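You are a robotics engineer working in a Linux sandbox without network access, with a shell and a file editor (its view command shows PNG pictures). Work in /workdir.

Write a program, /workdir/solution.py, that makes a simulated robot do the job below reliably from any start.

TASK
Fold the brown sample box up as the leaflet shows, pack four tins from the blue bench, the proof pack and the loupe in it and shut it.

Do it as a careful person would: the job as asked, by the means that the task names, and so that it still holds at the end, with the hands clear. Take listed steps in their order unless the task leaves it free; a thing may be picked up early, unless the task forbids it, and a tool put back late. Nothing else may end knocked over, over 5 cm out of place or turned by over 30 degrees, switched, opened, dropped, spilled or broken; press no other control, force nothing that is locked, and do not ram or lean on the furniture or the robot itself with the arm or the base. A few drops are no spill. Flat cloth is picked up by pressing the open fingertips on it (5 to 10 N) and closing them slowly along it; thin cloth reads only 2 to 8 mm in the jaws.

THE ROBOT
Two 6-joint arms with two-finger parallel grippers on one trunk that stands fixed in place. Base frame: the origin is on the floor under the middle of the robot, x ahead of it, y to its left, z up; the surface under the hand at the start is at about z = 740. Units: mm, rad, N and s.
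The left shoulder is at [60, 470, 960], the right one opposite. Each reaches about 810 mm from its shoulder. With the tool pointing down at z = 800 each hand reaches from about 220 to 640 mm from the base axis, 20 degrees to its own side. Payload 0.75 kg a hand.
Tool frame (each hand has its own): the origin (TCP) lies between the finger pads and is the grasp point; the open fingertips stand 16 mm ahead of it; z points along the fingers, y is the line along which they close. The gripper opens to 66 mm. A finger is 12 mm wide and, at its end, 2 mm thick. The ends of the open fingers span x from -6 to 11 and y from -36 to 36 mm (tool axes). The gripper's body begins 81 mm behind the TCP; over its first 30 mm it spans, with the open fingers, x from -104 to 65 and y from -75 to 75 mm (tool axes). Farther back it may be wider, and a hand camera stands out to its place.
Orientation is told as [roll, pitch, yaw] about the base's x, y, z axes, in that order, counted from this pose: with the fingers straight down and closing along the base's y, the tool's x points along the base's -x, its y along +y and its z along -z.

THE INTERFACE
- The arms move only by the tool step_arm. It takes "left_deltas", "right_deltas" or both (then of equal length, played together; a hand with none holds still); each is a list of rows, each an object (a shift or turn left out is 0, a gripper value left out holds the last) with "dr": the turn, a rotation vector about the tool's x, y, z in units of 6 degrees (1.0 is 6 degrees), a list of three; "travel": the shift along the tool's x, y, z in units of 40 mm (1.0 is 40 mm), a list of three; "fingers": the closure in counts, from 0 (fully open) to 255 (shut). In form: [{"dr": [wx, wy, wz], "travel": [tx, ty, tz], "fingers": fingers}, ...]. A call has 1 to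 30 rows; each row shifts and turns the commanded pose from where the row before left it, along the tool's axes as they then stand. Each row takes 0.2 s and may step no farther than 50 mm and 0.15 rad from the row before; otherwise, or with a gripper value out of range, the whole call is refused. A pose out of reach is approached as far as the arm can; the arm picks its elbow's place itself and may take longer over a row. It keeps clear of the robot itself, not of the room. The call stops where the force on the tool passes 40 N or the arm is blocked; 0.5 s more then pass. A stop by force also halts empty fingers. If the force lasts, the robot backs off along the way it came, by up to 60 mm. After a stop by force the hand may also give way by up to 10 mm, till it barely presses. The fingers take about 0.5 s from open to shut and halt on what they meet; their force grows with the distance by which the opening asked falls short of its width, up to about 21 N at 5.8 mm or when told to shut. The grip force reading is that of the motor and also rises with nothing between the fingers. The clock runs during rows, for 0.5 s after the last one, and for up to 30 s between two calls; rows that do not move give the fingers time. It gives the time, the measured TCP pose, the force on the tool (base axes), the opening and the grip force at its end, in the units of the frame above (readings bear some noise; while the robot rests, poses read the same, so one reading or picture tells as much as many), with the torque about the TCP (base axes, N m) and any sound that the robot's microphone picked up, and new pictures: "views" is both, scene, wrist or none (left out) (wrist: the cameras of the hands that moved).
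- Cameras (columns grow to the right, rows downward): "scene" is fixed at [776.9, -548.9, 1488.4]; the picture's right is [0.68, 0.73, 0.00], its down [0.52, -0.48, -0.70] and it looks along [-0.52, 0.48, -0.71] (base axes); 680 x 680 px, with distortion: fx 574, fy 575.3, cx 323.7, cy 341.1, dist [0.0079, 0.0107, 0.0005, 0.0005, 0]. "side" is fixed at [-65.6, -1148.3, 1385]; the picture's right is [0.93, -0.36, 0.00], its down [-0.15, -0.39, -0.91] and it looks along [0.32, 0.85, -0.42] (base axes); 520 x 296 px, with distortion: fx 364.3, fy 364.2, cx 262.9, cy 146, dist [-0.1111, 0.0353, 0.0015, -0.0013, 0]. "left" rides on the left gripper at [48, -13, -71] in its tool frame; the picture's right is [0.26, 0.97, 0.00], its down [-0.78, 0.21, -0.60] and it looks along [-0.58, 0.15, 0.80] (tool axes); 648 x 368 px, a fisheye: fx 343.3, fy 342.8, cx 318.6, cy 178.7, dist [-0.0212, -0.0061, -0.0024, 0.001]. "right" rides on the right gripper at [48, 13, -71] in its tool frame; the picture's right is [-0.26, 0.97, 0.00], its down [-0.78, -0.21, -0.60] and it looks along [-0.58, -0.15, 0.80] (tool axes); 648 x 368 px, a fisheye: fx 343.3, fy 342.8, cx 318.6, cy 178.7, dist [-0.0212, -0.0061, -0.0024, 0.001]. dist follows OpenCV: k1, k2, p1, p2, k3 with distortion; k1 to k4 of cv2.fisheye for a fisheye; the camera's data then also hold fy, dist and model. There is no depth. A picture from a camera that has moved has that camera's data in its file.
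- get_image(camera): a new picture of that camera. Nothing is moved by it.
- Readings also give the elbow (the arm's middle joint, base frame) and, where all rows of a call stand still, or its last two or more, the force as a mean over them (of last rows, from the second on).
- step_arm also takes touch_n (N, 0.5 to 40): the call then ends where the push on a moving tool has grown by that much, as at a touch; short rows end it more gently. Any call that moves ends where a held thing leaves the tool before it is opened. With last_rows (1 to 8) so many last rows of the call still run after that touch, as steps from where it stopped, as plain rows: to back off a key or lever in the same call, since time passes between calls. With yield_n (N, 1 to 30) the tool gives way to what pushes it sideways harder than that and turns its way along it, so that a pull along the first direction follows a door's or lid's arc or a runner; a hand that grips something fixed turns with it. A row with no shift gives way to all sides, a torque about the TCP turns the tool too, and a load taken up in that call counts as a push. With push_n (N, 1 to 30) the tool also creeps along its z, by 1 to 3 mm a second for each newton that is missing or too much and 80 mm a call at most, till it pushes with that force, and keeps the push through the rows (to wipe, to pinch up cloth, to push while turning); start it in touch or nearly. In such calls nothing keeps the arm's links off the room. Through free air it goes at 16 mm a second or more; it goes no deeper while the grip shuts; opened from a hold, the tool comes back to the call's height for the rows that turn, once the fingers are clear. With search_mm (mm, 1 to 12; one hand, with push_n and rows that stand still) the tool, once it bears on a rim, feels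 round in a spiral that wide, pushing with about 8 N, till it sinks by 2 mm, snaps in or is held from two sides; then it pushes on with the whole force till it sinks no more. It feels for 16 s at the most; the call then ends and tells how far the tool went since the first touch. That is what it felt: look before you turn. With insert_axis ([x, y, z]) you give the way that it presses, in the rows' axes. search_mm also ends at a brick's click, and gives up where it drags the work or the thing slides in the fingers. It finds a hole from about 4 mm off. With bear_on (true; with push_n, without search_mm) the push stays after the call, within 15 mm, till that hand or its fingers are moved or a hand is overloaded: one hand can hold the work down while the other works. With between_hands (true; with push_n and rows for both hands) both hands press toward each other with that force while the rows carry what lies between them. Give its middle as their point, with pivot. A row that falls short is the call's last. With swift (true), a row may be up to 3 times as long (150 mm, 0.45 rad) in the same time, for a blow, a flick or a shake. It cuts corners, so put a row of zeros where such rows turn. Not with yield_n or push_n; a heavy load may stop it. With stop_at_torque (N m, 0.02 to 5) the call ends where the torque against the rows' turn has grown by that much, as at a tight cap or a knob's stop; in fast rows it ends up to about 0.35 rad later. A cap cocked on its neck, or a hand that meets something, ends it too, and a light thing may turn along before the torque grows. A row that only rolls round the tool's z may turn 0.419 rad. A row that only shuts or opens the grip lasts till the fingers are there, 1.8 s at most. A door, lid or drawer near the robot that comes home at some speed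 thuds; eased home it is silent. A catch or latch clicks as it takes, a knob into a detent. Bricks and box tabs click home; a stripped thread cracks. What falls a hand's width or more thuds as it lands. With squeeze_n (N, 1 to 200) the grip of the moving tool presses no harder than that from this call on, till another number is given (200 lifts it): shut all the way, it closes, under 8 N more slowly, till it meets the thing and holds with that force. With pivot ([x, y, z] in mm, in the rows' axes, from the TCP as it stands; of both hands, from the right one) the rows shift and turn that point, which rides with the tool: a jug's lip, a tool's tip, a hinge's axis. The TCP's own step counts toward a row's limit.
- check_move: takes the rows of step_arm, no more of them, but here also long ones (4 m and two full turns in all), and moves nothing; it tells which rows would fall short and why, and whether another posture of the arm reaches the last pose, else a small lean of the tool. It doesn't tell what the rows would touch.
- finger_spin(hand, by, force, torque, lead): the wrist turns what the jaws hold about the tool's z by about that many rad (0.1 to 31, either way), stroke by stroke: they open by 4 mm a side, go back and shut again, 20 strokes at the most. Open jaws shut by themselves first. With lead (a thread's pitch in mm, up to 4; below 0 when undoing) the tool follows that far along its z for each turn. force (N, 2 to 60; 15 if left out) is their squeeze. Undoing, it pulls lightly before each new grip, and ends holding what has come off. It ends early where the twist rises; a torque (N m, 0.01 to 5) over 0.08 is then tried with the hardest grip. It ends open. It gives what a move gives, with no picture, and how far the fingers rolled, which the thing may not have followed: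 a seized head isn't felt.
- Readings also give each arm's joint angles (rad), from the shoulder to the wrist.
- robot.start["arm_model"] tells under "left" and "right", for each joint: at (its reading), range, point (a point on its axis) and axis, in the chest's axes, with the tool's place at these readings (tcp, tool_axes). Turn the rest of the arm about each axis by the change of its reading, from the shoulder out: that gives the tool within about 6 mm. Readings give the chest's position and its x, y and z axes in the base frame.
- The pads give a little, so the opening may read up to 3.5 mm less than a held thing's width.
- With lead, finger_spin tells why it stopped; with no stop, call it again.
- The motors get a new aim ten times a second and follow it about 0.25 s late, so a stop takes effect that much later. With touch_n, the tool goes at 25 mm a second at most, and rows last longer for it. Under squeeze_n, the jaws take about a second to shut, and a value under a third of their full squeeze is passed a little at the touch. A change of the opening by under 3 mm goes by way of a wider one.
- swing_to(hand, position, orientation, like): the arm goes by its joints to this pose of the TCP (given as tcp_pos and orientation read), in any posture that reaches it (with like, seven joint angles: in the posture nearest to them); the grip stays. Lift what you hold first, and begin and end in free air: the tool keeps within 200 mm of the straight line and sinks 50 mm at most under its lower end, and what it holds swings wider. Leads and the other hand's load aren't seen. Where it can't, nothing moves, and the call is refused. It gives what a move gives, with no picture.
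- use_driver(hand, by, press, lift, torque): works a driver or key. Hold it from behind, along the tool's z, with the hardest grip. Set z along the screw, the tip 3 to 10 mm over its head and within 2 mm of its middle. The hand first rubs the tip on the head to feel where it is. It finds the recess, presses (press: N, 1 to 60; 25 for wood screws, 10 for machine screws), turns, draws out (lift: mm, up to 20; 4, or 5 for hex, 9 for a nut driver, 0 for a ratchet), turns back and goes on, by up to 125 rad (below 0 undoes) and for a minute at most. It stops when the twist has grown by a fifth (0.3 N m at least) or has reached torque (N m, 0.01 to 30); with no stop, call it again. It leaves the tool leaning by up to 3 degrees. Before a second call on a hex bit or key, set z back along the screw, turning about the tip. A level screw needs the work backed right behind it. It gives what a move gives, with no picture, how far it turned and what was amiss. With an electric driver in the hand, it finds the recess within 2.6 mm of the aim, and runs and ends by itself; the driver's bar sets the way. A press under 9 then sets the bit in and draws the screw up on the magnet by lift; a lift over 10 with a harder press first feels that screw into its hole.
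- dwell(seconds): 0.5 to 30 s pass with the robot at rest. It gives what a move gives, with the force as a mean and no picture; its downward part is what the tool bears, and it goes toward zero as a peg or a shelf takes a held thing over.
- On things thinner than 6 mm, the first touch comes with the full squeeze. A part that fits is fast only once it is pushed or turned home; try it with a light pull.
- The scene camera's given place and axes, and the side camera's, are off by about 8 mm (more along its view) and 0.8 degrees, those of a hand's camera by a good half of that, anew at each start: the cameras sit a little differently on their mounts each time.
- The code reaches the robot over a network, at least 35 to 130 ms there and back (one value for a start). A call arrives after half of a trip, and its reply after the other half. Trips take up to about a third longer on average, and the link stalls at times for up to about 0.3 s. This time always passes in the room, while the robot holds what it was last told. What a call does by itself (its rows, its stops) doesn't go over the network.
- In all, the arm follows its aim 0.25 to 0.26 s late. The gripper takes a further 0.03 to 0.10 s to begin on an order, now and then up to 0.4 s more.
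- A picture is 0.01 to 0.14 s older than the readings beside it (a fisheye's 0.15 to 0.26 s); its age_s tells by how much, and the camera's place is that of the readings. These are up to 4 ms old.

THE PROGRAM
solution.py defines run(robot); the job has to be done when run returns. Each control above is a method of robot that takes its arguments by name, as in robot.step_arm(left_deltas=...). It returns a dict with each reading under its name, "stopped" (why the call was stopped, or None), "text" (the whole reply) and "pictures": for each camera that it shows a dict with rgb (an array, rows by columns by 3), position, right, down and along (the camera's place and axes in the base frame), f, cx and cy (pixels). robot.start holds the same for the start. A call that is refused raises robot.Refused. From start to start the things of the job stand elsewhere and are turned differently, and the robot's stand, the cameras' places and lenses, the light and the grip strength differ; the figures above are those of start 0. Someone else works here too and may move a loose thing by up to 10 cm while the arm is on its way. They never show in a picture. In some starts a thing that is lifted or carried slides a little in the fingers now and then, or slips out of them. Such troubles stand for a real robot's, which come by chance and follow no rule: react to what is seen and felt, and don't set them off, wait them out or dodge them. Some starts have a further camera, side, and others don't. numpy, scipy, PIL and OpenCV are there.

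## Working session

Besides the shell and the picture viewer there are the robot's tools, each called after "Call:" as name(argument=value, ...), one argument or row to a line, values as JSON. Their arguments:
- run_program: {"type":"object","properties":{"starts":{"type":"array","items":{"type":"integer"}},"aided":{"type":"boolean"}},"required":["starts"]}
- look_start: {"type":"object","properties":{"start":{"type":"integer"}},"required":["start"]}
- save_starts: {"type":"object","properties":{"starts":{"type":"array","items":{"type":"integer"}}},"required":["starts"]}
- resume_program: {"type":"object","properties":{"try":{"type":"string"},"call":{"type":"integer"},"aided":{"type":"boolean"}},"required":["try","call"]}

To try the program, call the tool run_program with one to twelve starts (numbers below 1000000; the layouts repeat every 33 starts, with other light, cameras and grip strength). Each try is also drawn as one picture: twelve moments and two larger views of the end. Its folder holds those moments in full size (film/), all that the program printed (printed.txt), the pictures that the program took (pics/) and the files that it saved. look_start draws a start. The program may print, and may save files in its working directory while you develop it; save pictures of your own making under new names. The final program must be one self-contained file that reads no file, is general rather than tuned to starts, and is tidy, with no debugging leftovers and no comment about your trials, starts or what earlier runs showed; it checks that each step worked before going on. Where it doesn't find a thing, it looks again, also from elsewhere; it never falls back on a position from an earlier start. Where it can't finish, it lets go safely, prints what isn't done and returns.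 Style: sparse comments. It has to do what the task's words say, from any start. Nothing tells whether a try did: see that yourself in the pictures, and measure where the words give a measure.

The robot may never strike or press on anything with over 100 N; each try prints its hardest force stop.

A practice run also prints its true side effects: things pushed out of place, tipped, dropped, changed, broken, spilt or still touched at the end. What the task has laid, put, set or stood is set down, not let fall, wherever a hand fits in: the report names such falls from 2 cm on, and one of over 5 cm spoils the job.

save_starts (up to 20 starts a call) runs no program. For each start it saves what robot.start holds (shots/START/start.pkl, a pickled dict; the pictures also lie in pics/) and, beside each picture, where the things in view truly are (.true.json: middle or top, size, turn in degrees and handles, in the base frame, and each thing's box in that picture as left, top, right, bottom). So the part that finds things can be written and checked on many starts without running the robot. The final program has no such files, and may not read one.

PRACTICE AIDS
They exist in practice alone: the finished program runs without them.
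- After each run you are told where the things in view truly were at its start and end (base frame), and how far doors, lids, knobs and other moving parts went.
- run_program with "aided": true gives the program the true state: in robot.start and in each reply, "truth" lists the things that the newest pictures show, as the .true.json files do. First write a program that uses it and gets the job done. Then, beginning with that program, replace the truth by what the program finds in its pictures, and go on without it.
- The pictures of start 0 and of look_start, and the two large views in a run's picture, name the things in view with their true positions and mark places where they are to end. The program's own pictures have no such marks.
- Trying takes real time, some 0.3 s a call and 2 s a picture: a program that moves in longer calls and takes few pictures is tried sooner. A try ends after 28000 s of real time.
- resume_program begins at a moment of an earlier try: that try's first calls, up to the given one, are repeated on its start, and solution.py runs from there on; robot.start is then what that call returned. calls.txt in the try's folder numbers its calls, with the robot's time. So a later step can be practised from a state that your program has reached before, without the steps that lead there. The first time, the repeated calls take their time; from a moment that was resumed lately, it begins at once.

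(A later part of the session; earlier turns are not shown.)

```bash
cd /workdir && sed -n 700,940p src/job.py; cat mk.py; cat src/dev.py
```

```text
                    go(hold=2, squeeze_n=squeeze)
                    go(push=-24 * Z, hold=13)
                    self.rig.press(right=0)
                go(opening=15, hold=2, squeeze_n=200)
        go(opening=38, hold=2)
        go([0, -EAR, 85], step=15)
        require(self.rig.clicks, 'its tabs do not click into their slots')

    def lock_front(self):
        self.haul()
        self.let_go('right')
        if self.box['front'] <= 80 or self.box['top'] + self.box['inner'] < 150:
            self.roll_inner_wall()
        else:
            self.rig.fly({'right': self.at([0, -EAR, 80], pointing(X))}, opening=50)
        self.drag_tabs()
        for u in (0, -50, 50):
            if u == 0 or self.rig.clicks < 2:
                self.seat_tabs(u)
        self.locate(['right'], {'front': (90, 0, 96)})
        require(self.box['front'] > 80, 'it springs open again')

    def raise_back(self):
        """Tip the box towards its front, which lifts the lid's edge off the bench, and get a finger under it."""
        if self.box['back'] > 30:
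            return
        self.haul()
        self.let_go('left')
        self.rig.fly({'left': self.jaw_pose(0, 335, 110, 45, OPEN)}, opening=OPEN)
        self.grab_front()
        self.rig.press(right=-3 * Z)

        def swing(*keys, radius=205, step=12):
            self.jaws('left', [(*on_lid(angle, 0, radius - WALL)[1:], lean, min(OPEN, 36 + lean))
                               for angle, lean in keys], step=step)

        self.jaws('left', [(335, 30, 45, OPEN)], step=20)
        self.tip_box('right', -83 * Y, X, 15)
        self.jaws('left', [(295, 20, 45, OPEN)], step=8)
        self.tip_box('right', -83 * Y, X, -15)
        self.rig.press(right=-15 * Z)
        swing((15, 45), (30, 45), (45, 40), (60, 30), (80, 15), (100, 5))
        self.rig.wait(8)
        swing((75, 15), (55, 35), (42, 35), step=25)
        swing((44, 35), radius=270, step=25)
        self.box.expect('lid', 0, 3)
        self.box.expect('flap', 0, 5)
        self.locate(['left'], {'back': (43, 0, 96)})
        require(self.box['back'] > 30, 'it does not stand')

    def crease(self, name, pose, top, enough, away):
        """Take a panel of the raised lid in the left jaws, bend it well past square and let it spring back."""
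        first, rest = max(self.box[name], 0), 0.57 * top
        self.rig.fly({'left': backed(pose(first), away)}, opening=OPEN)
        self.rig.move('left', pose(first), step=15)
        self.clamp('left', 1, 5, 'it')
        self.rig.move('left', *map(pose, np.linspace(first, top, 10)[1:]), hold=1)
        self.rig.wait(6)
        held = self.arms['left'].opening >= 1
        self.rig.move('left', *map(pose, np.linspace(top, rest, 5)[1:]))
        self.rig.move('left', opening=35, hold=2)
        self.rig.move('left', backed(pose(rest), away))
        self.locate(['left'], {'back': (self.box['back'], 0, 96),
                               name: (rest, rest - 16, rest + 8) if held else (0, 0, 96)})
        require(self.box[name] > enough, 'it does not stay in')

    def fold_wing(self, s):
        name, back, lid = SIDES[s] + ' wing', self.box['back'], self.box['lid']

        def pose(degrees):
            wing = partial(raised, flat=s * X, up=raised(back + lid + 90))
            fingers = -raised(np.interp(degrees, [50, 135], [0, 28]), raised(back + lid), wing(degrees))
            return self.at(on_lid(back, lid, 104, s * WING) + 21 * wing(degrees), axes_of(fingers, -wing(degrees + 90)))

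        if self.box[name] <= 55:
            self.grab_front()
            self.rig.press(right=-15 * Z)
            self.crease(name, pose, 138, 55, 110)

    def fold_flap(self):
        start = self.box['back'] + 0.77 * self.box['lid']

        def pose(degrees):
            back = np.interp(degrees, [0, 130], [start, 15])
            point = on_lid(back, 0, LID) + 8 * raised(back + degrees)
            return self.at(point, pointing(X, 0, Y, 90 - back - degrees))

        if self.box['flap'] <= 58:
            self.pin('right', WALL_TOP + X * 10, 12)
            self.crease('flap', pose, 130, 58, 70)
        self.locate(['right'])
        self.haul()

    def corner(self, slope, lean, u, along, swing, dip, finger, lift=0.0, opening=OPEN):
        """One fingertip on the lid; the other lies 'swing' degrees round from its front and 'dip' degrees under it."""
        normal = raised(slope - 90)
        other = raised(-dip, raised(swing, raised(slope), X), normal)
        R = axes_of(other * (raised(lean) @ other) - raised(lean), -other * finger)
        point = on_lid(90, slope - 90, along, u) + (CARD / 2 + lift + 6 * abs(R[:, 0] @ normal)) * normal
        return self.at(point, R, TIP + Y * finger * opening / 2)

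    def far_wing(self, slope, inset, along=95, swing=90, dip=20, lift=0):
        return self.corner(slope, np.interp(slope, [131, 153], [41, 50]), 31.5 - inset, along, swing, dip, 1, lift)

    def near_wing(self, slope, inset, lift=2):
        return self.corner(slope, np.interp(slope, [131, 152], [85, 100]), inset - 31.5, 105, -90, 20, -1, lift)

    def tuck_wings(self, slope):
        """Swing the lid over, and lower it with both wings pressed in; the left hand stays on it."""
        def behind(slope, along=125):
            back = min(slope, 90)
            return *(on_lid(back, slope - back, along) - CARD / 2 * raised(slope + 90))[1:], 45, OPEN

        rig, left, right, far_wing, near_wing = self.rig, *self.arms.values(), self.far_wing, self.near_wing
        if slope < 95:
            self.haul()
            self.pin('right', WALL_TOP + X * 10, 12)
            rig.fly({'left': self.jaw_pose(-10, 300, 200, 20, OPEN)})
            self.jaws('left', [behind(max(slope - 5, 5), 190)], u=-10, step=25)
            self.jaws('left', [behind(max(slope - 5, 5)), behind(slope + 15)], u=-10, step=14)
            self.jaws('left', [behind(angle) for angle in np.linspace(slope + 30, 131, 6)], u=38, step=12)
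            rig.move('left', far_wing(131, -7, 125, 0, -8), far_wing(131, -7, 120, 45, -8),
                     far_wing(131, -12, 110, 90, -8), far_wing(131, -12))
            self.holds.pop('right')
            rig.press(right=0)
            rig.move('right', self.at([0, -120, 75], pointing(Y, 40)), self.at([-70, -120, 190], pointing(Y, 10)))
        else:
            rig.fly({'left': far_wing(131, -12, lift=70), 'right': self.at([-70, -120, 190], pointing(Y, 10))})
            rig.move('left', far_wing(131, -12), step=10)
        rig.move('right', near_wing(131, -12, 50))
        rig.move('right', near_wing(131, -12), step=10)
        left.want, right.want = -3 * X, 3 * X
        rig.together((far_wing(131, 4), near_wing(131, 4)), hold=1)
        rig.together(*[(far_wing(angle, 4), near_wing(angle, 4)) for angle in (138, 146, 153)])
        require(left.pose[0][2] < left.goal[0][2] + 9, 'a wing is caught on a side wall')
        left.want, right.want = np.zeros(3), np.zeros(3)
        rig.together((far_wing(153, -10), near_wing(153, -10)))
        rig.move('right', near_wing(153, -10, 60))

    def shut(self):
        def flap(slope, inset, lift=0, dip=22, opening=54):
            return self.corner(slope, slope - 80, -30, 104.5 - inset, 0, dip, -1, lift, opening)

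        rig, left, right = self.rig, *self.arms.values()
        self.locate(HANDS, {'back': (self.box['back'], 0, 96), 'lid': (self.box['lid'], 0, 96)})
        wings_out = self.box['back'] + self.box['lid'] < 137
        if wings_out:
            self.tuck_wings(self.box['back'] + 0.75 * self.box['lid'])
            self.locate(['right'], {'back': (90, 80, 96), 'lid': (62, 48, 72)})
        rig.fly({'right': flap(151, -22, 60)}, opening=54)
        rig.move('right', flap(151, -22, 20), step=10)
        rig.settle('right')
        rig.move('right', flap(155, -22), step=6)
        go = self.guide('left', pointing(Y, -40), TIP + X * 6)
        if wings_out:
            rig.move('left', self.far_wing(153, -10, lift=25), step=8)
            rig.move('left', backed(left.goal, 40))
            go([40, 90, 110], [0, 115, 70])
        else:
            rig.fly({'left': self.at([0, 120, 90], pointing(Y, -40))})
        go([-30, 100, 27], step=12)
        rig.settle('left')
        go([-30, 84, 27], step=4)

        left.want, right.want = -1.5 * Y, 1.5 * Y
        rig.move('right', flap(158, -18), flap(159, 5), step=5, hold=1)
        right.want = 1.5 * Y - 3 * Z
        rig.move('right', flap(166, 5), flap(171, 5), flap(173, 5, 0, 19), step=4, hold=1)
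        require(right.pose[0][2] < right.goal[0][2] + 7, 'the flap is caught on the front wall')
        right.want = -3 * Z
        rig.move('right', flap(175, 3, 0, 10, OPEN), flap(178, 3, 0, 0, OPEN), step=4, opening=OPEN)
        left.want = np.zeros(3)
        rig.move('right', flap(180, 3, 0, -10, OPEN), step=5)
        require(right.pose[0][2] < right.goal[0][2] + 10, 'the lid does not go down')
        rig.press(right=-8 * Z)
        rig.wait(10)
        rig.press(right=0)
        rig.together((self.at([0, 130, 80], pointing(Y, -40)), lifted(right.goal, 90)), step=20)
        rig.wait(3)
        for name in ('far wing', 'near wing', 'flap', 'far back ear', 'near back ear'):
            self.box.expect(name, 90, 1)
        self.locate(HANDS, {'lid': (90, 0, 96), 'back': (86, 72, 96)})
        require(self.box['back'] + self.box['lid'] > 175, 'the lid springs up again')

    def steps(self):
        yield 'find the blank and the things', self.survey, ()
        yield 'make room round the blank', self.make_room, None
        for s, side in SIDES.items():
            yield f'raise the {side} side', partial(self.raise_side, s), [side + ' side']
        for (sv, end), (su, side) in itertools.product(((1, 'back'), (-1, 'front')), SIDES.items()):
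            yield f'fold the {side} {end} ear in', partial(self.fold_ear, su, sv), [f'{side} {end} ear']
        yield 'raise the front wall', self.raise_front, ['front', 'top']
        yield 'roll the inner wall over', self.lock_front, ['front', 'top', 'inner']
        yield 'raise the back wall', self.raise_back, ['back']
        for s in (1, -1):
            yield f'fold the {SIDES[s]} wing in', partial(self.fold_wing, s), ['back', SIDES[s] + ' wing']
        yield 'fold the flap in', self.fold_flap, ['back', 'flap']
        total = sum(WANTED.values())
        for count in range(1, total + 1):
            yield f'pack thing {count} of {total}', partial(self.pack, count), None
        yield 'shut the lid', self.shut, ['back', 'lid']

    def look_again(self, creases):
        """After a mishap: the box with the creases that were being worked, or else the loose things."""
        self.retreat()
        if self.bench:
            self.locate(HANDS, {name: (self.box[name], 0, 96) for name in creases or ()})
        if creases is None:
            if self.box['front'] > 80:
                self.turns.reverse()
                self.packed = self.look_inside(self.turns[0])
            self.scan()

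    def insist(self, what, step, creases):
        for attempt in range(TRIES):
            try:
                if attempt:
                    self.look_again(creases)
                step()
                return True
            except (Trouble, ValueError, IndexError, cv2.error) as trouble:
                print(f'Attempt {attempt + 1} to {what} failed: {trouble}')
        return False


def run(robot):
    folder = Folder(robot)
    steps = list(folder.steps())
    while steps and folder.insist(*steps[0]):
        steps.pop(0)
    if steps:
        try:
            folder.retreat()
        except Trouble as trouble:
            print(f'Could not draw the hands back: {trouble}')
        print('Not done: ' + '; '.join(step[0] for step in steps))
    else:
        print('The box is folded, packed and shut.')
# mk.py final | mk.py [last=N] [tries=N] [run=047_start33 step=K]
import sys,pickle,base64
o=dict(a.split('=') for a in sys.argv[1:] if '=' in a)
s=''.join(open(f'src/{f}.py').read() for f in('kin','arms','sight','things','bench','job'))
if 'final' not in sys.argv:
    st=None
    if 'run' in o:
        call,b=pickle.load(open(f"runs/{o['run']}/states.pkl",'rb'))[int(o['step'])];st=base64.b64encode(b);print('resume at call',call)
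    s+=open('src/dev.py').read()+f"STATE={st!r}\nLAST={o.get('last',99)}\nSPIED=[{o.get('spy','')}]\n"+(f"TRIES={o['tries']}\n" if 'tries' in o else '')
    AT=None
    if 'at' in o:
        J=[j for j in pickle.load(open(f"runs/{o.get('jrun',o['run'])}/jrec.pkl",'rb')) if j[0]==int(o['at'])][0];AT=base64.b64encode(pickle.dumps(J));print('resume at',J[0])
    s+=f"AT={AT!r}\n"
    if 'add' in o: s+=open(o['add']).read()
open('solution.py','w').write(s)


import pickle,base64,zlib,traceback,sys,time
np.set_printoptions(suppress=True,linewidth=200)
DIG=[0];LOG=[];CALL=[0];SPY=[None]
def log(*a): LOG.append(' '.join(map(str,a)))
def f1(v): return '('+','.join('%.1f'%x for x in v)+')'
def f0(v): return '('+','.join('%.0f'%x for x in v)+')'
TN={'back wall':'back','lid':'lid','lid flap':'flap','inner wall':'inner','front wall':'front','wall top':'top','left lid wing':'nw','right lid wing':'fw','left side':'ns','right side':'fs','left back ear':'nbe','right back ear':'fbe','left front ear':'nfe','right front ear':'ffe'}
def short(n): return n if ' ' not in n else ''.join(w[0] for w in n.split())
def truthline(reply):
    T=reply.get('truth') or []
    o=' '.join(sorted({'%s=%.*f'%(TN.get(t['name'][17:],t['name']),DIG[0],t['now']) for t in T if abs(t.get('now',0))>1.9}))
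    b=['box %d %d %d y%d t%d'%(*t['centre'],t['yaw'],t['tilt']) for t in T if t['name']=='brown sample box'][:1]
    return ' '.join(b+[o])
def run(robot):
    mock=type(robot).__name__=='Mock'
    g=Folder(robot);states={};first=0
    if STATE:
        class U(pickle.Unpickler):
            def persistent_load(s,n): return globals()[n]
        first,CALL[0],d=U(__import__('io').BytesIO(zlib.decompress(base64.b64decode(STATE)))).load();vars(g).update(d);g.rig.arms=g.arms;g.fixtures=Room(g.bench,None,[])
        for a in g.arms.values(): a.read(robot.start)
        if AT:
            J=pickle.loads(base64.b64decode(AT));CALL[0]=J[0]
            for a,j in zip(g.arms.values(),J[3]):
                _,a.aim,a.lead,a.push,a.trim,a.q_goal=j[:6];a.want=a.push;p,R=chain(a.name,a.q_goal)[:2];a.goal=p-a.trim,R;a.asked=a.opening;a.stale=False
    take=g.rig.take
    def take2(reply):
        take(reply);CALL[0]+=1
        JREC.append((CALL[0],reply['time_s'],bool(reply['stopped']),[(a.q,a.aim,a.lead,a.push,a.trim,a.q_goal,a.seen,reply[h+'_ft_force']) for h,a in g.arms.items()]))
        fr=[f for f in traceback.extract_stack() if hasattr(Folder,f.name) and f.name not in('insist','__init__')]
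        s='%d %.0fs %s'%(CALL[0],reply['time_s'],'>'.join('%s:%d'%(f.name,f.lineno-getattr(Folder,f.name).__code__.co_firstlineno) for f in fr[-2:]))
        for h,a in g.arms.items():
            key=(tuple(a.goal[0].round(1)),a.asked,tuple(a.want))
            if g.box and getattr(a,'last',None)!=key:
                c,B=g.box.frame;t=lambda P:B.T@(P[0]+P[1]@TIP-c)
                s+=' %s%s e%s F%s w%.1f'%(h[0].upper(),f0(t(a.goal)),f1(t(a.pose)-t(a.goal)),f0(reply[h+'_ft_force']),a.opening)
            elif np.linalg.norm(reply[h+'_ft_force'])>30: s+=' %s!F%s'%(h[0].upper(),f0(reply[h+'_ft_force']))
            a.last=key
        if reply.get('heard'): s+=' HEARD '+str(reply['heard'])
        if reply['stopped']: s+=' STOP '+reply['stopped'][:70]
        for k in reply:
            if 'out of reach' in k: s+=' SHORT '+k+str(reply[k])[:200]
        if SPY[0] and reply.get('pictures'): s+=' | '+truthline(reply)
        log(s)
    g.rig.take=take2
    send=g.rig.send
    g.rig.send=lambda p,o,**k:send(p,o,**({'views':SPY[0]} if SPY[0] and not mock else {})|k)
    loc=g.locate
    def locate(*a,**k):
        V=loc(*a,**k)
        log('  LOC',f1(g.box.place.value*[1,1,57.3]),' '.join(sorted('%s=%.0f'%(short(n),g.box[n]) for n in NAMES if abs(g.box[n])>1.9)),'mis %.3f'%misfit(g.box,V),[len(v.misses) for v in V])
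        log('  TRU',truthline(g.rig.reply))
        REC.append((CALL[0],a,k,dump(g.box),{n:({q:w for q,w in p.items() if q!='rgb'}) for n,p in g.rig.reply['pictures'].items()},{q:w for q,w in g.rig.reply.items() if q not in('pictures','text')}))
        return V
    def dump(o):
        class P(pickle.Pickler):
            def persistent_id(s,x): return x.__name__ if isinstance(x,type) and x.__name__ in('Box','Unknown','Arm','Camera','Bench','Thing','Room') else None
        b=__import__('io').BytesIO();P(b,2).dump(o);return zlib.compress(b.getvalue())
    REC=[];JREC=[]
    if mock: robot.attach(g,globals())
    else: g.locate=locate
    steps=list(g.steps())
    try:
        for i,st in list(enumerate(steps))[first:LAST]:
            states[i]=mock or (CALL[0],dump((i,CALL[0],{k:v for k,v in vars(g).items() if k not in('rig','fixtures') and not callable(v)})))
            log('STEP',i,st[0],'call',CALL[0]);SPY[0]='scene' if i in SPIED else None
            def step():
                try: st[1]()
                except Trouble as e: log('  TROUBLE',e);raise
            ok=g.insist(st[0],step,st[2])
            if i<2 or st[2] is None:
                log('  THINGS',' '.join(t.kind[0]+f0(t.xy)+'%.2f'%t.score for t in g.things),'PACKED',' '.join(t.kind[0]+f0(t.xy)+'%.2f'%t.score for t in g.packed))
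            if i==0 and ok: log('  CAL',*[f1(np.degrees(a.joints.value)) for a in g.arms.values()],'edge',g.bench.edge,'box',f1(g.box.place.value*[1,1,57.3]),truthline(g.rig.reply))
            if not ok: print('FAILED',i,st[0]);break
        else: print('END OK %.0f s'%g.rig.reply['time_s'])
    except Exception as e:
        print('EXC',repr(e)[:200]);log(traceback.format_exc())
        if mock: raise
    if not mock:
        open('log.txt','w').write('\n'.join(LOG)+'\n');pickle.dump(states,open('states.pkl','wb'));pickle.dump(REC,open('rec.pkl','wb'));pickle.dump(JREC,open('jrec.pkl','wb'))
```

```bash
cd /workdir && cat src/arms.py; sed -n 1,115p src/kin.py
```

```text
# The soft joints: N m per rad, rad per N m of the arm's weight, and rad by which friction holds them back.
STIFFNESS = np.array([43.0, 230, 230, 78, 45, 10])
SAG = np.array([0, 2.0, 2.5, 6, 10, 0]) / 1000
LAG = np.array([2.4, 3.4, 6.2, 3.7, 2.7, 2.5]) / 1000
LAG_BY_LOAD = np.array([0, 1.35, 0, 0, 0, 0]) / 1000
TIP = np.array([2.5, 0.0, 16.0])
OPEN = 66.0


class Trouble(Exception):
    pass


def require(condition, complaint):
    if not condition:
        raise Trouble(complaint)


def pointing(ahead, tilt=0.0, out=Y, lean=0.0):
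    """Fingers down, the camera facing 'ahead' and the fingers tilted that way, the hand leaning over to 'out'."""
    ahead = unit(ahead)
    return (rot(np.cross(Z, unit(out)) * np.radians(lean)) @ rot(np.cross(ahead, Z) * np.radians(tilt))
            @ np.c_[-ahead, np.cross(Z, ahead), -Z])


def axes_of(fingers, jaws):
    fingers = unit(fingers)
    jaws = unit(jaws - fingers * (jaws @ fingers))
    return np.c_[np.cross(jaws, fingers), jaws, fingers]


def blend(a, b, t):
    return a[0] + (b[0] - a[0]) * t, a[1] @ rot(rotvec(a[1].T @ b[1]) * t)


def strides(a, b, step, turn):
    return max(np.linalg.norm(b[0] - a[0]) / step, np.linalg.norm(rotvec(a[1].T @ b[1])) / turn)


def line(a, b, step=25.0, turn=0.11):
    count = int(strides(a, b, step, turn)) + 1
    return [blend(a, b, (i + 1) / count) for i in range(count)]


def reachable(hand, pose):
    q = inverse(hand, *pose)
    return q is not None and (q > Q_LOW + [0, 0, 0.26, 0.6, 2.1, 0.1]).all() and (q < Q_HIGH - 0.1).all()


class Arm:
    """One arm: 'aim' is what its motors were told, 'goal' the true pose that is meant, 'want' the push to exert."""

    def __init__(self, name, reply):
        self.name = name
        self.joints = Unknown([0.02, 0.008, 0.008, 0.025, 0.03, 0.03])
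        self.read(reply)
        self.asked = self.opening
        self.halted()
        self.rest()

    def halted(self):
        q = inverse(self.name, *self.seen, near=self.q)
        q = self.q if q is None else q
        self.aim = chain(self.name, q - SAG * gravity(self.name, q))[:2]
        self.push, self.stale = np.zeros(3), True

    def read(self, reply):
        self.seen = (np.array(reply[self.name + '_tcp_pos']),
                     Rot.from_euler('xyz', reply[self.name + '_orientation']).as_matrix() @ DOWN)
        self.q = np.delete(reply[self.name + '_joint angles'], 2)
        self.opening = reply[self.name + '_opening']

    def rest(self):
        self.goal, self.q_goal = self.pose, self.q + self.joints.value
        self.lead, self.trim, self.push, self.want = np.zeros(6), np.zeros(3), np.zeros(3), np.zeros(3)

    @property
    def pose(self):
        p, R = chain(self.name, self.q + self.joints.value + FLEX * gravity(self.name, self.q))[:2]
        return p + self.seen[0] - chain(self.name, self.q)[0], R

    def angles(self, pose, near=None):
        q = inverse(self.name, pose[0] + self.trim, pose[1], near)
        require(q is not None and (q > Q_LOW).all() and (q < Q_HIGH).all(), f'the {self.name} arm cannot reach there')
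        return q

    def row(self, pose, opening=None):
        """The row that brings the soft joints to this pose, in spite of sag and friction."""
        change = self.want - self.push
        self.push = self.push + change * min(1, 3 / (np.linalg.norm(change) + 1e-9))
        q = self.angles(pose, self.q_goal)
        load = gravity(self.name, q)
        self.lead = np.clip(self.lead + (q - self.q_goal) / 0.002, -1, 1)
        points, axes = chain(self.name, q)[2:]
        torque = np.cross(axes, pose[0] + pose[1] @ TIP - points) @ self.push / 1000
        told = (q - self.joints.value - (SAG + FLEX) * load + torque / STIFFNESS
                + self.lead * (LAG + LAG_BY_LOAD * np.abs(load)))
        aim = chain(self.name, np.clip(told, Q_LOW, Q_HIGH))[:2]
        p, R = blend(self.aim, aim, 1 / max(1, strides(self.aim, aim, 49, 0.148)))
        row = {'travel': (self.aim[1].T @ (p - self.aim[0]) / 40).tolist(),
               'dr': (rotvec(self.aim[1].T @ R) / np.radians(6)).tolist()}
        if opening is not None and abs(opening - self.asked) > 3.2:
            self.asked = opening
            row['fingers'] = float(np.clip(255 * (1 - opening / OPEN), 0, 255))
        self.aim, self.goal, self.q_goal, self.stale = (p, R), pose, q, False
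        return row


class Rig:
    def __init__(self, robot):
        self.robot = robot
        self.arms = {hand: Arm(hand, robot.start) for hand in HANDS}
        self.reply, self.clicks, self.adrift = robot.start, 0, False

    def take(self, reply):
        self.reply = reply
        self.clicks += str(reply.get('heard')).count('click')
        for arm in self.arms.values():
            arm.read(reply)

    def wait(self, seconds):
        if seconds:
            self.take(self.robot.dwell(seconds=seconds))

    def send(self, paths, openings, **call):
        before = [dict(vars(arm)) for arm in self.arms.values()]
        try:
            for hand, arm in self.arms.items():
                if hand in paths:
                    call[hand + '_deltas'] = [arm.row(*each) for each in zip(paths[hand], openings)]
                elif arm.stale or not np.allclose(arm.push, arm.want):
                    call[hand + '_deltas'] = [arm.row(arm.goal) for _ in openings]
            self.take(self.robot.step_arm(**call))
        except (Trouble, self.robot.Refused) as refusal:
            for arm, state in zip(self.arms.values(), before):
                vars(arm).update(state)
            raise Trouble(str(refusal))
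        stop = self.reply['stopped'] or ' '.join(key for key in self.reply if 'out of reach' in key)
        if stop:
            self.adrift = True
            for arm in self.arms.values():
                arm.halted()
        return stop

    def follow(self, paths, opening=None, hold=0, carrying=False, **options):
        """Play one pose a row for each hand named."""
        count = max(len(path) for path in paths.values()) + hold
        paths = {hand: path + [path[-1] if path else self.arms[hand].goal] * count for hand, path in paths.items()}
        openings = opening + opening[-1:] * hold if isinstance(opening, list) else [opening] * count
        first = 0
        while first < count:
            last = min(count, first + 30)
            stop = self.send({hand: path[first:last] for hand, path in paths.items()}, openings[first:last],
                             **(options if last == count else {}))
            require(not stop or 'left the tool' in stop and not carrying, stop)
            played = re.search(r'row (\d+)', stop)
            first = first + int(played[1]) if played else last
            # Half-shut jaws do not keep still after a stop, so what they are closing on cannot wait.
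            if self.adrift and not isinstance(opening, list):
                self.anchor()
                first = min(first, count - 1)

    def move(self, hand, *poses, step=25.0, **options):
        path = [self.arms[hand].goal]
        for pose in poses:
            path += line(path[-1], pose, step)
        self.follow({hand: path[1:]}, **options)

    def together(self, *pairs, step=6.0, **options):
        paths = {hand: [self.arms[hand].goal] for hand in HANDS}
        for pair in pairs:
            legs = [(paths[hand][-1], pose) for hand, pose in zip(HANDS, pair)]
            count = max(len(line(*leg, step)) for leg in legs)
            for hand, leg in zip(HANDS, legs):
                paths[hand] += [blend(*leg, (i + 1) / count) for i in range(count)]
        self.follow({hand: path[1:] for hand, path in paths.items()}, **options)

    def fly(self, poses, **options):
        """Go through free air, all joints turning evenly."""
        paths = {}
        for hand, pose in poses.items():
            arm = self.arms[hand]
            arm.trim = np.zeros(3)
            ends = arm.q_goal, arm.angles(pose)
            rough = [chain(hand, q)[:2] for q in np.linspace(*ends, 9)]
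            count = int(8 * max(strides(a, b, 32, 0.135) for a, b in zip(rough, rough[1:]))) + 2
            paths[hand] = [chain(hand, q)[:2] for q in np.linspace(*ends, count)[1:]]
        self.follow(paths, **options)

    def anchor(self):
        """Tell the robot outright to stay where it is, since a stop leaves its aim unknown."""
        self.adrift = False
        for hand, arm in self.arms.items():
            arm.halted()
            p, R = arm.aim
            with contextlib.suppress(self.robot.Refused):
                self.take(self.robot.swing_to(hand=hand, position=p.tolist(),
                                              orientation=Rot.from_matrix(R @ DOWN).as_euler('xyz').tolist()))

    def settle(self, hand):
        arm = self.arms[hand]
        for _ in range(3):
            miss = arm.goal[0] - arm.pose[0]
            if np.linalg.norm(miss) < 1.2:
                return
            arm.trim = np.clip(arm.trim + 0.8 * miss, -8, 8)
            self.move(hand, hold=1)

    def press(self, **forces):
        for hand, force in forces.items():
            self.arms[hand].want = np.zeros(3) + force
        change = max(np.linalg.norm(arm.want - arm.push) for arm in self.arms.values())
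        if change > 0.01:
            self.follow({hand: [] for hand in forces}, hold=1 + int(change / 3))
"""Fold the sample box up from its flat blank, pack the tins, the proof pack and the loupe, and shut it."""
import contextlib
import copy
import itertools
import re
from functools import partial

import cv2
import numpy as np
from scipy import ndimage, sparse
from scipy.sparse.csgraph import dijkstra
from scipy.spatial.transform import Rotation as Rot

# The arms' build. FLEX is how far each joint bends unseen under load, rad per N m.
HANDS = ('left', 'right')
SIGN = {'left': -1.0, 'right': 1.0}
DOWN = np.diag([-1.0, 1.0, -1.0])
X, Y, Z = np.eye(3)
UPPER, BEND, FORE, PALM = 305.9, 0.1965, 300.0, 199.8
Q_LOW = np.array([-3.05, -1.81, 0.33, -3.05, -1.83, -3.05])
Q_HIGH = np.array([3.05, 1.22, 3.10, 3.05, 2.19, 3.05])
FLEX = np.array([0, 0.3, 2, 7, 9, 5]) / 1000


def unit(v):
    v = np.asarray(v, float)
    return v / (np.linalg.norm(v, axis=-1, keepdims=True) + 1e-12)


def rot(vec):
    return cv2.Rodrigues(np.asarray(vec, float))[0]


def rotvec(m):
    return Rot.from_matrix(m).as_rotvec()


def wrap(a):
    return (a + np.pi) % (2 * np.pi) - np.pi


def shoulder(hand):
    return np.array([60.0, -470.0 * SIGN[hand], 960.0])


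def chain(hand, q):
    """TCP position and axes, and each joint's point and axis."""
    s = SIGN[hand]
    o = shoulder(hand)
    a = rot(Z * s * q[0])
    elbow = o + a @ rot(Y * (q[1] + BEND)) @ Z * UPPER
    b = a @ rot(Y * (q[1] + q[2]))
    wrist = elbow + b @ Z * FORE
    c = b @ rot(Z * s * q[3])
    d = c @ rot(Y * q[4])
    points = np.array([o, o, elbow, wrist, wrist, wrist])
    axes = np.array([Z * s, a @ Y, a @ Y, b @ Z * s, c @ Y, d @ Z * s])
    return wrist + d @ Z * PALM, d @ rot(Z * s * q[5]), points, axes


def inverse(hand, p, R, near=None):
    """Joint angles for a TCP pose, or None where it is out of reach."""
    s = SIGN[hand]
    w = p - R[:, 2] * PALM - shoulder(hand)
    r, dist = np.hypot(w[0], w[1]), np.linalg.norm(w)
    c = (dist ** 2 - UPPER ** 2 - FORE ** 2) / (2 * UPPER * FORE)
    if abs(c) >= 1:
        return None
    turn, knee = np.arctan2(w[1], w[0]), np.arccos(c)
    lean = np.arctan2(r, w[2]) - np.arctan2(FORE * np.sin(knee), UPPER + FORE * c)
    m = (rot(Z * turn) @ rot(Y * (lean + knee))).T @ R
    roll, spin = np.arctan2(m[1, 2], m[0, 2]), np.arctan2(m[2, 1], -m[2, 0])
    q = np.array([s * turn, lean - BEND, knee + BEND, s * roll, np.arccos(np.clip(m[2, 2], -1, 1)), s * spin])
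    if near is not None:
        flipped = np.r_[q[:3], wrap(q[3] + np.pi), -q[4], wrap(q[5] + np.pi)]
        if np.abs(flipped - near).sum() < np.abs(q - near).sum():
            return flipped
    return q


def gravity(hand, q):
    """Rough torque of the arm's own weight about each joint, N m."""
    p, R, points, axes = chain(hand, q)
    o, elbow, wrist = points[0], points[2], points[3]
    masses = ((1, 0.8, o + 0.68 * (elbow - o)), (2, 0.75, elbow + 0.63 * (wrist - elbow)),
              (5, 0.95, p + R @ [-8.0, 0.0, -110.0]))
    torque = np.zeros(6)
    for joint, kg, at in masses:
        torque[:joint + 1] += np.sum(np.cross(at - points, -Z * kg * 0.00981) * axes, 1)[:joint + 1]
    return torque


class Unknown:
    def __init__(self, spread, value=0.0):
        self.spread = np.array(spread, float)
        self.value = np.zeros(len(spread)) + value
        self.expected = self.value.copy()


def solve(terms):
    """One Gauss-Newton step over terms of (what is missing, {unknown: slopes})."""
    unknowns = list({u: None for _, slopes in terms for u in slopes})
    ends = np.cumsum([0] + [len(u.value) for u in unknowns])
    where = {u: np.arange(a, b) for u, a, b in zip(unknowns, ends, ends[1:])}
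    weight = np.concatenate([u.spread for u in unknowns]) ** -2
    normal, pull = np.diag(weight), weight * np.concatenate([u.expected - u.value for u in unknowns])
    for missing, slopes in terms:
        index, J = np.concatenate([where[u] for u in slopes]), np.hstack(list(slopes.values()))
        normal[np.ix_(index, index)] += J.T @ J
        pull[index] += J.T @ missing
    change = np.linalg.solve(normal, pull)
    for u in unknowns:
        u.value += change[where[u]]
```

```bash
cd /workdir && cat lg.sh; sh lg.sh 079_start312 20 "XXXX" | cut -c1-230; ls runs/079_start312 runs/079_start312/film
```

```text
# sh lg.sh 55_100 FROM TO [width]
d=$(ls -d runs/0*${1%_*}_start${1#*_} | tail -1)
awk "/STEP $2 /,/$3/" $d/log.txt | sed -E 's/ (fbe|nbe)=[0-9.]+//g; s/roll_inner_wall/riw/; s/raise_front/rf/; s/lock_front:[0-9]+>//; s/>jaws:7//; s/ 741 / /; s/ t0//' | grep -vE '^[0-9]+ [0-9]+s [a-z_:>0-9]+( \|.*)?$' | cut -c1-${4:-170}
runs/079_start312:
calls.txt
film
film.png
jrec.pkl
log.txt
pics
printed.txt
rec.pkl
solution.py
states.pkl

runs/079_start312/film:
00_0s.png
01_48s.png
02_105s.png
03_170s.png
04_264s.png
05_385s.png
06_499s.png
07_611s.png
08_711s.png
09_810s.png
10_926s.png
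11_1035s.pngls: cannot access 'runs/0*079_startstart312': No such file or directory
awk: fatal: cannot open file `/log.txt' for reading: No such file or directory
```

```bash
cd /workdir && grep -n "STEP\|THINGS\|TROUBLE" runs/079_start300/log.txt | cut -c1-260 | tail -22
```

```text
222:STEP 6 fold the near front ear in call 198
241:STEP 7 fold the far front ear in call 214
252:STEP 8 raise the front wall call 222
287:STEP 9 roll the inner wall over call 254
318:STEP 10 raise the back wall call 282
341:STEP 11 fold the far wing in call 302
353:STEP 12 fold the near wing in call 311
365:STEP 13 fold the flap in call 320
391:STEP 14 pack thing 1 of 6 call 341
413:  THINGS t(316,344)0.92 t(325,-355)0.92 t(571,-290)0.90 t(476,348)0.87 l(532,296)0.86 PACKED p(370,-45)0.72
414:STEP 15 pack thing 2 of 6 call 360
437:  THINGS t(316,344)0.92 t(325,-355)0.92 t(476,348)0.87 l(532,296)0.86 PACKED t(315,-33)0.95 p(370,-45)0.74
438:STEP 16 pack thing 3 of 6 call 380
461:  THINGS t(316,344)0.92 t(476,348)0.87 l(532,296)0.86 PACKED t(426,-37)0.96 t(315,-32)0.95 p(370,-44)0.76
462:STEP 17 pack thing 4 of 6 call 400
482:  THINGS t(316,344)0.92 t(476,348)0.87 PACKED t(314,-34)0.95 l(370,13)0.87 p(368,-46)0.68 t(425,-38)0.67
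483:STEP 18 pack thing 5 of 6 call 417
510:  TROUBLE the tin came down on something
545:  THINGS t(476,348)0.91 PACKED t(314,-34)0.95 t(421,19)0.92 l(370,11)0.88 t(425,-38)0.71 p(368,-46)0.68
546:STEP 19 pack thing 6 of 6 call 471
567:  THINGS  PACKED t(312,12)0.96 t(310,-34)0.94 t(417,20)0.91 l(366,11)0.88 t(421,-39)0.70 p(364,-46)0.68
568:STEP 20 shut the lid call 489
```

```bash
cd /workdir && sed -n 483,545p runs/079_start300/log.txt | cut -c1-200
```

```text
STEP 18 pack thing 5 of 6 call 417
418 888s pack:7>stand_by:2
419 891s pack:16>pick:2 L(-66,360,176) e(-0.1,-0.0,1.1) F(7,-6,0) w66.0
420 893s pack:16>pick:3 L(-66,360,71) e(-1.9,0.9,0.3) F(2,-1,5) w66.0
421 895s pack:16>pick:15 L(-66,359,32) e(-2.4,0.2,0.6) F(2,-0,5) w66.0
422 896s pack:16>pick:16
423 897s pack:16>pick:16
424 898s pack:16>pick:17 L(-66,359,6) e(-0.6,0.8,0.2) F(2,-1,5) w66.0
425 899s pick:19>clamp:1 L(-66,359,6) e(-0.6,0.7,-0.3) F(-3,0,3) w41.0
426 900s pack:16>bring:17 L(-66,359,21) e(-2.7,1.9,-1.5) F(-1,-1,-9) w41.0
427 907s pack:16>bring:18 L(111,97,70) e(-0.7,-1.3,-5.6) F(18,-18,-4) w41.0
428 910s pack:16>bring:18 L(-0,31,70) e(1.8,-0.3,-4.0) F(9,-15,-4) w41.0
429 911s pack:16>bring:19 L(-0,31,20) e(2.6,-1.5,4.8) F(2,-3,14) w41.0
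430 912s pack:16>bring:19
431 913s pack:16>bring:19
432 914s pack:16>bring:19
433 915s pack:16>bring:19 L(-0,31,8) e(3.7,-3.1,15.1) F(-5,8,27) w41.0
434 916s pack:16>bring:21
435 922s pack:16>bring:25 L(143,336,36) e(-2.0,-0.4,-4.5) F(14,-6,-6) w41.0
436 926s pack:16>bring:25 L(-66,359,21) e(-2.6,-0.5,-0.6) F(7,-4,-7) w41.0
437 926s pack:16>bring:26 L(-66,359,18) e(-3.3,-0.8,-0.5) F(2,-1,4) w41.0
438 927s pack:16>bring:26
439 928s pack:16>bring:26
440 929s pack:16>bring:26 L(-66,359,6) e(3.2,-0.7,1.0) F(2,-0,4) w41.0
441 931s pack:16>bring:26 L(-66,359,6) e(2.2,-0.5,-0.3) F(-2,2,2) w49.9
442 932s pack:16>bring:26 L(-66,359,61) e(0.3,-0.5,-0.2) F(-0,1,-8) w49.9
443 934s pack:16>bring:26 L(-66,359,176) e(1.0,-1.8,0.0) F(-1,-1,-7) w49.9
  TROUBLE the tin came down on something
444 935s look_again:2>retreat:8 L(-65,358,176) e(-2.1,0.0,-1.4) F(-2,2,0) w64.1 R(-1,-274,218) e(0.0,0.0,0.0) F(0,0,-1) w66.0
445 937s look_again:2>retreat:14 L(-68,360,236) e(-1.2,-1.3,-1.1) F(0,-1,-6) w64.1
446 940s look_again:2>retreat:15 L(-20,308,219) e(-1.4,-1.0,-1.7) F(-8,4,-1) w64.1
447 941s look_again:2>retreat:8
448 942s look_again:2>retreat:15 R(0,-271,219) e(-1.7,-0.5,-4.2) F(-8,-2,-3) w66.0
449 942s look_again:2>retreat:16
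450 943s look_again:2>retreat:16
451 944s locate:2>look:2
  LOC (369.2,-19.3,-2.1) back=26 fbe=87 ffe=90 flap=77 front=92 fs=89 fw=79 inner=90 nbe=87 nfe=90 ns=89 nw=78 top=90 mis 0.003 [300, 329, 421]
  TRU box 373 -15 741 y-2 t0 ffe=90 flap=75 front=89 fw=78 inner=90 nw=79 top=89
452 948s locate:2>look:2 R(-85,-14,175) e(-1.8,0.6,-1.4) F(-8,-13,-2) w66.0
  LOC (369.8,-19.2,-2.1) back=25 fbe=87 ffe=90 flap=82 front=93 fs=89 fw=82 inner=90 nbe=87 nfe=90 ns=90 nw=81 top=90 mis 0.004 [228, 378]
  TRU box 373 -15 741 y-2 t0 flap=75 front=89 inner=90 nbe=90 nfe=90 ns=89 top=89
453 954s scan:4>look:2 L(31,351,245) e(0.2,0.3,-1.3) F(-11,4,-3) w64.1 R(56,-309,245) e(0.2,-0.2,-0.5) F(12,4,0) w66.0
454 956s scan:4>look:2 L(-94,396,267) e(1.7,0.9,0.3) F(10,-3,0) w64.1 R(-65,-363,267) e(0.2,1.3,0.2) F(10,2,1) w66.0
455 959s scan:4>look:2 L(-56,217,276) e(-0.3,-0.2,-0.7) F(-10,8,-4) w64.1 R(-41,-182,276) e(-0.6,0.8,-1.7) F(-8,-6,-4) w66.0
456 967s pack:7>stand_by:2 R(0,-271,219) e(1.4,-0.1,0.4) F(9,5,2) w66.0
457 970s pack:16>pick:2 L(-66,358,176) e(1.2,-0.8,2.4) F(8,-5,1) w64.1
458 972s pack:16>pick:3 L(-66,358,71) e(1.6,1.3,-0.1) F(2,-2,6) w64.1
459 974s pack:16>pick:15 L(-64,359,32) e(1.0,0.8,0.2) F(2,-2,4) w64.1
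460 974s pack:16>pick:16
461 976s pack:16>pick:17 L(-64,359,6) e(-1.1,-0.9,-0.9) F(2,-1,5) w64.1
462 977s pick:19>clamp:1 L(-64,359,6) e(-1.4,-0.9,-1.0) F(1,-0,3) w41.0
463 978s pack:16>bring:17 L(-64,359,21) e(-3.0,-0.7,-1.3) F(3,-2,-7) w41.0
464 984s pack:16>bring:18 L(103,92,70) e(-0.9,-2.0,-2.4) F(19,-20,-3) w41.0
465 990s pack:16>bring:18 L(48,39,70) e(-0.0,-0.6,-1.6) F(-3,4,2) w41.0
466 992s pack:16>bring:19 L(48,39,20) e(0.6,0.4,-0.1) F(2,-3,4) w41.0
467 993s pack:16>bring:19 L(48,39,8) e(0.1,1.1,-0.4) F(2,-3,4) w41.0
468 995s pack:16>bring:19 L(48,39,8) e(-1.0,2.4,-3.7) F(-10,14,4) w50.2
469 996s pack:16>bring:19 L(48,39,63) e(0.8,0.1,-1.1) F(0,-2,-6) w50.2
470 998s pack:16>bring:19 L(38,50,178) e(0.2,-0.8,-0.6) F(1,-2,-6) w50.2
471 1003s locate:2>look:2 L(-88,46,175) e(0.6,-1.0,0.5) F(11,-18,0) w66.0
  LOC (369.2,-18.6,-2.1) back=26 fbe=91 ffe=90 flap=79 front=91 fs=90 fw=81 inner=90 nbe=87 nfe=90 ns=89 nw=79 top=90 mis 0.054 [219, 288]
  TRU box 373 -15 741 y-2 t0 back=26 inner=90 nbe=90 nfe=90 ns=89 nw=79 top=89
  THINGS t(476,348)0.91 PACKED t(314,-34)0.95 t(421,19)0.92 l(370,11)0.88 t(425,-38)0.71 p(368,-46)0.68
```

```bash
cd /workdir && awk '/STEP 20/,0' runs/079_start312/log.txt | cut -c1-230; echo; awk '/STEP 20/,0' runs/079_start300/log.txt | tail -16| cut -c1-230
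```

```text
STEP 20 shut the lid call 435
436 926s locate:2>look:2 L(-34,306,219) e(-0.4,-0.0,-0.4) F(10,-5,2) w65.9
  LOC (375.0,-18.0,-3.5) back=11 fbe=87 ffe=90 flap=80 front=91 fs=89 fw=78 inner=90 nbe=87 nfe=90 ns=90 nw=79 top=90 mis 0.016 [285, 279, 344]
  TRU box 379 -25 741 y-4 t0 ffe=90 flap=78 front=89 fw=78 inner=85 nw=79 top=94
437 927s haul:3>stand_by:2
438 930s grab_side:2>grab:5 R(-98,-35,80) e(-2.1,0.1,-2.1) F(-4,-8,2) w38.2
439 932s grab_side:2>grab:6 R(-98,-35,28) e(-1.5,-0.3,-1.0) F(1,1,4) w38.2
440 932s grab_side:2>grab:7
441 933s grab_side:2>grab:7
442 934s grab_side:2>grab:7
443 935s grab:8>clamp:1 R(-98,-35,28) e(0.5,-0.3,0.7) F(6,10,-0) w1.8
444 937s tuck_wings:8>haul:7 R(-103,-33,28) e(1.7,-0.6,1.2) F(2,1,-0) w1.8
445 938s look:1>let_go:4 R(-98,-35,28) e(-0.1,0.4,1.4) F(3,5,-3) w37.8
446 940s look:1>let_go:6 R(-98,-35,84) e(1.7,1.0,1.2) F(1,-0,-6) w37.8
447 943s locate:2>look:2 R(-8,-280,219) e(0.2,-0.9,-0.6) F(9,5,0) w65.9
  LOC (369.9,-13.1,-1.1) back=11 fbe=87 ffe=90 flap=81 front=90 fs=89 fw=78 inner=90 nbe=87 nfe=90 ns=90 nw=79 top=90 mis 0.016 [330, 283, 341]
  TRU box 374 -20 741 y-2 t0 flap=78 front=89 fw=78 inner=86 nfe=90 nw=79 top=94
448 946s tuck_wings:9>pin:5 R(10,-75,84) e(-0.2,-0.1,-1.4) F(2,0,3) w65.9
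449 947s tuck_wings:9>pin:7 R(10,-75,60) e(-1.5,-0.7,-1.9) F(-1,-1,3) w65.9
450 948s tuck_wings:9>pin:8
451 948s tuck_wings:9>pin:8
452 950s tuck_wings:9>pin:9 R(10,-75,52) e(0.1,0.7,2.6) F(-6,-5,4) w65.9
453 951s tuck_wings:9>pin:10 R(10,-75,52) e(2.9,0.5,0.4) F(-4,-2,16) w65.9
454 954s shut:8>tuck_wings:10 L(-10,269,211) e(-0.6,-0.4,-0.9) F(-0,0,4) w65.9
455 956s tuck_wings:11>jaws:7 L(-10,292,44) e(-0.9,1.2,-2.2) F(1,-0,3) w65.9
456 959s tuck_wings:12>jaws:7 L(-10,213,95) e(-0.2,1.7,-0.7) F(-0,-1,-7) w65.9
457 965s tuck_wings:13>jaws:7 L(38,-23,165) e(0.4,2.5,-2.1) F(-9,10,3) w65.9
458 971s shut:8>tuck_wings:14 L(75,12,112) e(0.9,0.9,-0.8) F(-12,9,3) w65.9
459 972s shut:8>tuck_wings:17 R(10,-75,52) e(3.4,1.4,1.4) F(-0,1,1) w65.9
460 974s shut:8>tuck_wings:18 R(-70,-120,190) e(1.4,-0.1,1.7) F(0,1,-6) w65.9
461 976s shut:8>tuck_wings:22 R(-75,46,155) e(0.1,0.0,0.7) F(-6,-15,-2) w65.9
462 978s shut:8>tuck_wings:23 R(-75,10,123) e(4.0,-0.7,1.9) F(7,16,-2) w65.9
463 980s shut:8>tuck_wings:25 L(59,12,112) e(-2.3,1.9,-3.0) F(22,-10,-6) w65.9 R(-59,10,123) e(0.5,0.4,3.0) F(-12,-13,2) w65.9
464 982s shut:8>tuck_wings:26 L(59,-7,82) e(-1.6,1.3,-0.2) F(-7,11,3) w65.9 R(-59,-14,90) e(2.6,-0.5,2.0) F(1,12,-2) w65.9
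465 983s shut:8>tuck_wings:29 L(73,-7,82) e(-2.6,-0.3,-1.6) F(-16,12,3) w65.9 R(-73,-14,90) e(3.1,1.1,2.6) F(6,12,-4) w65.9
466 984s shut:8>tuck_wings:30 R(-73,12,142) e(2.5,-0.4,1.5) F(0,0,-5) w65.9
467 988s locate:2>look:2 R(-5,-277,219) e(0.9,-0.6,-0.1) F(9,4,-0) w65.9
  LOC (377.6,-15.9,-0.8) back=91 fbe=84 ffe=90 flap=79 front=89 fs=89 fw=79 inner=90 lid=61 nbe=85 nfe=90 ns=90 nw=79 top=90 mis 0.019 [253, 370]
  TRU box 382 -24 741 y-2 t0 back=90 fbe=90 ffe=90 flap=78 fs=90 fw=88 lid=61 top=94
468 991s shut:10 R(-30,-26,165) e(-1.0,-0.9,-1.4) F(-8,-13,-2) w54.0
469 992s shut:11 R(-30,-46,130) e(0.7,-1.4,-0.5) F(10,15,-1) w54.0
470 993s shut:12
471 994s shut:12
472 994s shut:12
473 996s shut:13 R(-30,-60,103) e(-1.1,0.9,-1.0) F(9,12,-2) w53.6
474 998s shut:16 L(73,4,104) e(0.5,0.7,-3.9) F(3,-4,-7) w65.9
475 999s shut:17 L(86,29,132) e(2.5,1.8,-1.6) F(19,-13,-5) w65.9
476 1000s shut:18 L(-0,120,66) e(-1.6,-0.1,-2.7) F(8,-6,-6) w65.9
477 1002s shut:21 L(-30,105,23) e(-2.3,0.3,-2.8) F(-2,2,3) w65.9
478 1003s shut:22
479 1004s shut:23 L(-30,89,23) e(0.1,-0.8,0.9) F(-5,5,6) w65.9
480 1007s shut:26 L(-30,89,23) e(1.5,-0.6,0.4) F(-3,6,3) w65.9 R(-30,-38,83) e(-2.1,1.5,-1.8) F(-8,-13,3) w54.4
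481 1009s shut:28 R(-30,-43,54) e(-1.8,-0.6,-3.3) F(-5,-9,5) w54.7
482 1010s shut:31 R(-30,-53,52) e(-3.0,-0.1,-4.9) F(-7,-8,4) w65.9
483 1011s shut:33 L(-30,89,23) e(1.3,-2.1,0.6) F(0,0,3) w65.9 R(-30,-52,54) e(-2.9,0.6,-4.2) F(-7,-10,6) w65.5
484 1012s shut:35 R(-30,-52,54) e(-2.7,1.7,-4.0) F(-6,-9,13) w65.2
485 1023s shut:36
486 1024s shut:37 R(-30,-52,54) e(-2.7,2.1,-3.9) F(0,2,4) w65.5
487 1026s shut:38 L(-0,130,80) e(1.6,0.9,-0.3) F(0,-1,-8) w65.9 R(-30,-52,144) e(-2.9,0.7,-3.5) F(1,2,-6) w65.5
488 1029s shut:39
489 1036s locate:2>look:2 L(-22,305,219) e(-0.3,0.6,-0.7) F(2,-2,-6) w65.9 R(-14,-274,219) e(0.9,-1.6,0.7) F(8,3,1) w65.5
  LOC (376.2,-26.4,-0.3) back=88 fbe=90 ffe=90 flap=90 front=90 fs=90 fw=90 inner=90 lid=96 nbe=90 nfe=90 ns=90 nw=90 top=90 mis 0.005 [254, 257, 364]
  TRU box 381 -34 741 y-1 t0 back=87 ffe=90 flap=84 front=89 inner=86 nbe=90 nfe=90 top=94

518 1102s shut:21 L(-30,105,23) e(-1.2,0.8,0.4) F(1,-1,3) w66.0
519 1103s shut:22
520 1104s shut:22
521 1105s shut:23 L(-30,89,23) e(0.3,0.6,-1.1) F(-6,8,4) w66.0
522 1107s shut:26 L(-30,89,23) e(0.5,-0.5,-0.7) F(-4,7,4) w66.0 R(-30,-38,83) e(-0.7,2.2,-0.4) F(-8,-15,3) w54.5
523 1110s shut:28 R(-30,-43,54) e(-1.6,1.1,-1.4) F(-4,-8,4) w54.7
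524 1111s shut:31 R(-30,-53,52) e(-2.3,0.5,-3.5) F(-7,-9,3) w66.0
525 1112s shut:33 L(-30,89,23) e(-0.6,-2.7,-0.7) F(-0,2,3) w66.0 R(-30,-52,54) e(-2.4,1.0,-2.7) F(-5,-9,5) w65.8
526 1113s shut:35 R(-30,-52,54) e(-2.2,1.3,-3.9) F(-2,-1,11) w65.5
527 1124s shut:36
528 1125s shut:37 R(-30,-52,54) e(-2.6,0.6,-3.0) F(-7,-8,2) w65.8
529 1127s shut:38 L(-0,130,80) e(1.0,0.9,-1.3) F(-0,0,-8) w66.0 R(-30,-52,144) e(-1.2,0.3,-1.5) F(1,1,-6) w65.8
530 1130s shut:39
531 1136s locate:2>look:2 L(-14,315,219) e(1.0,0.4,0.5) F(2,-1,-5) w66.0 R(1,-265,219) e(-0.3,0.4,-0.2) F(8,4,1) w65.8
  LOC (365.0,-36.3,-0.8) back=90 fbe=90 ffe=90 flap=90 front=91 fs=89 fw=90 inner=90 lid=90 nbe=90 nfe=90 ns=88 nw=90 top=90 mis 0.004 [265, 280, 359]
  TRU box 369 -33 741 y-1 t0 ffe=90 flap=88 front=89 inner=90 lid=93 nfe=90 top=89
```

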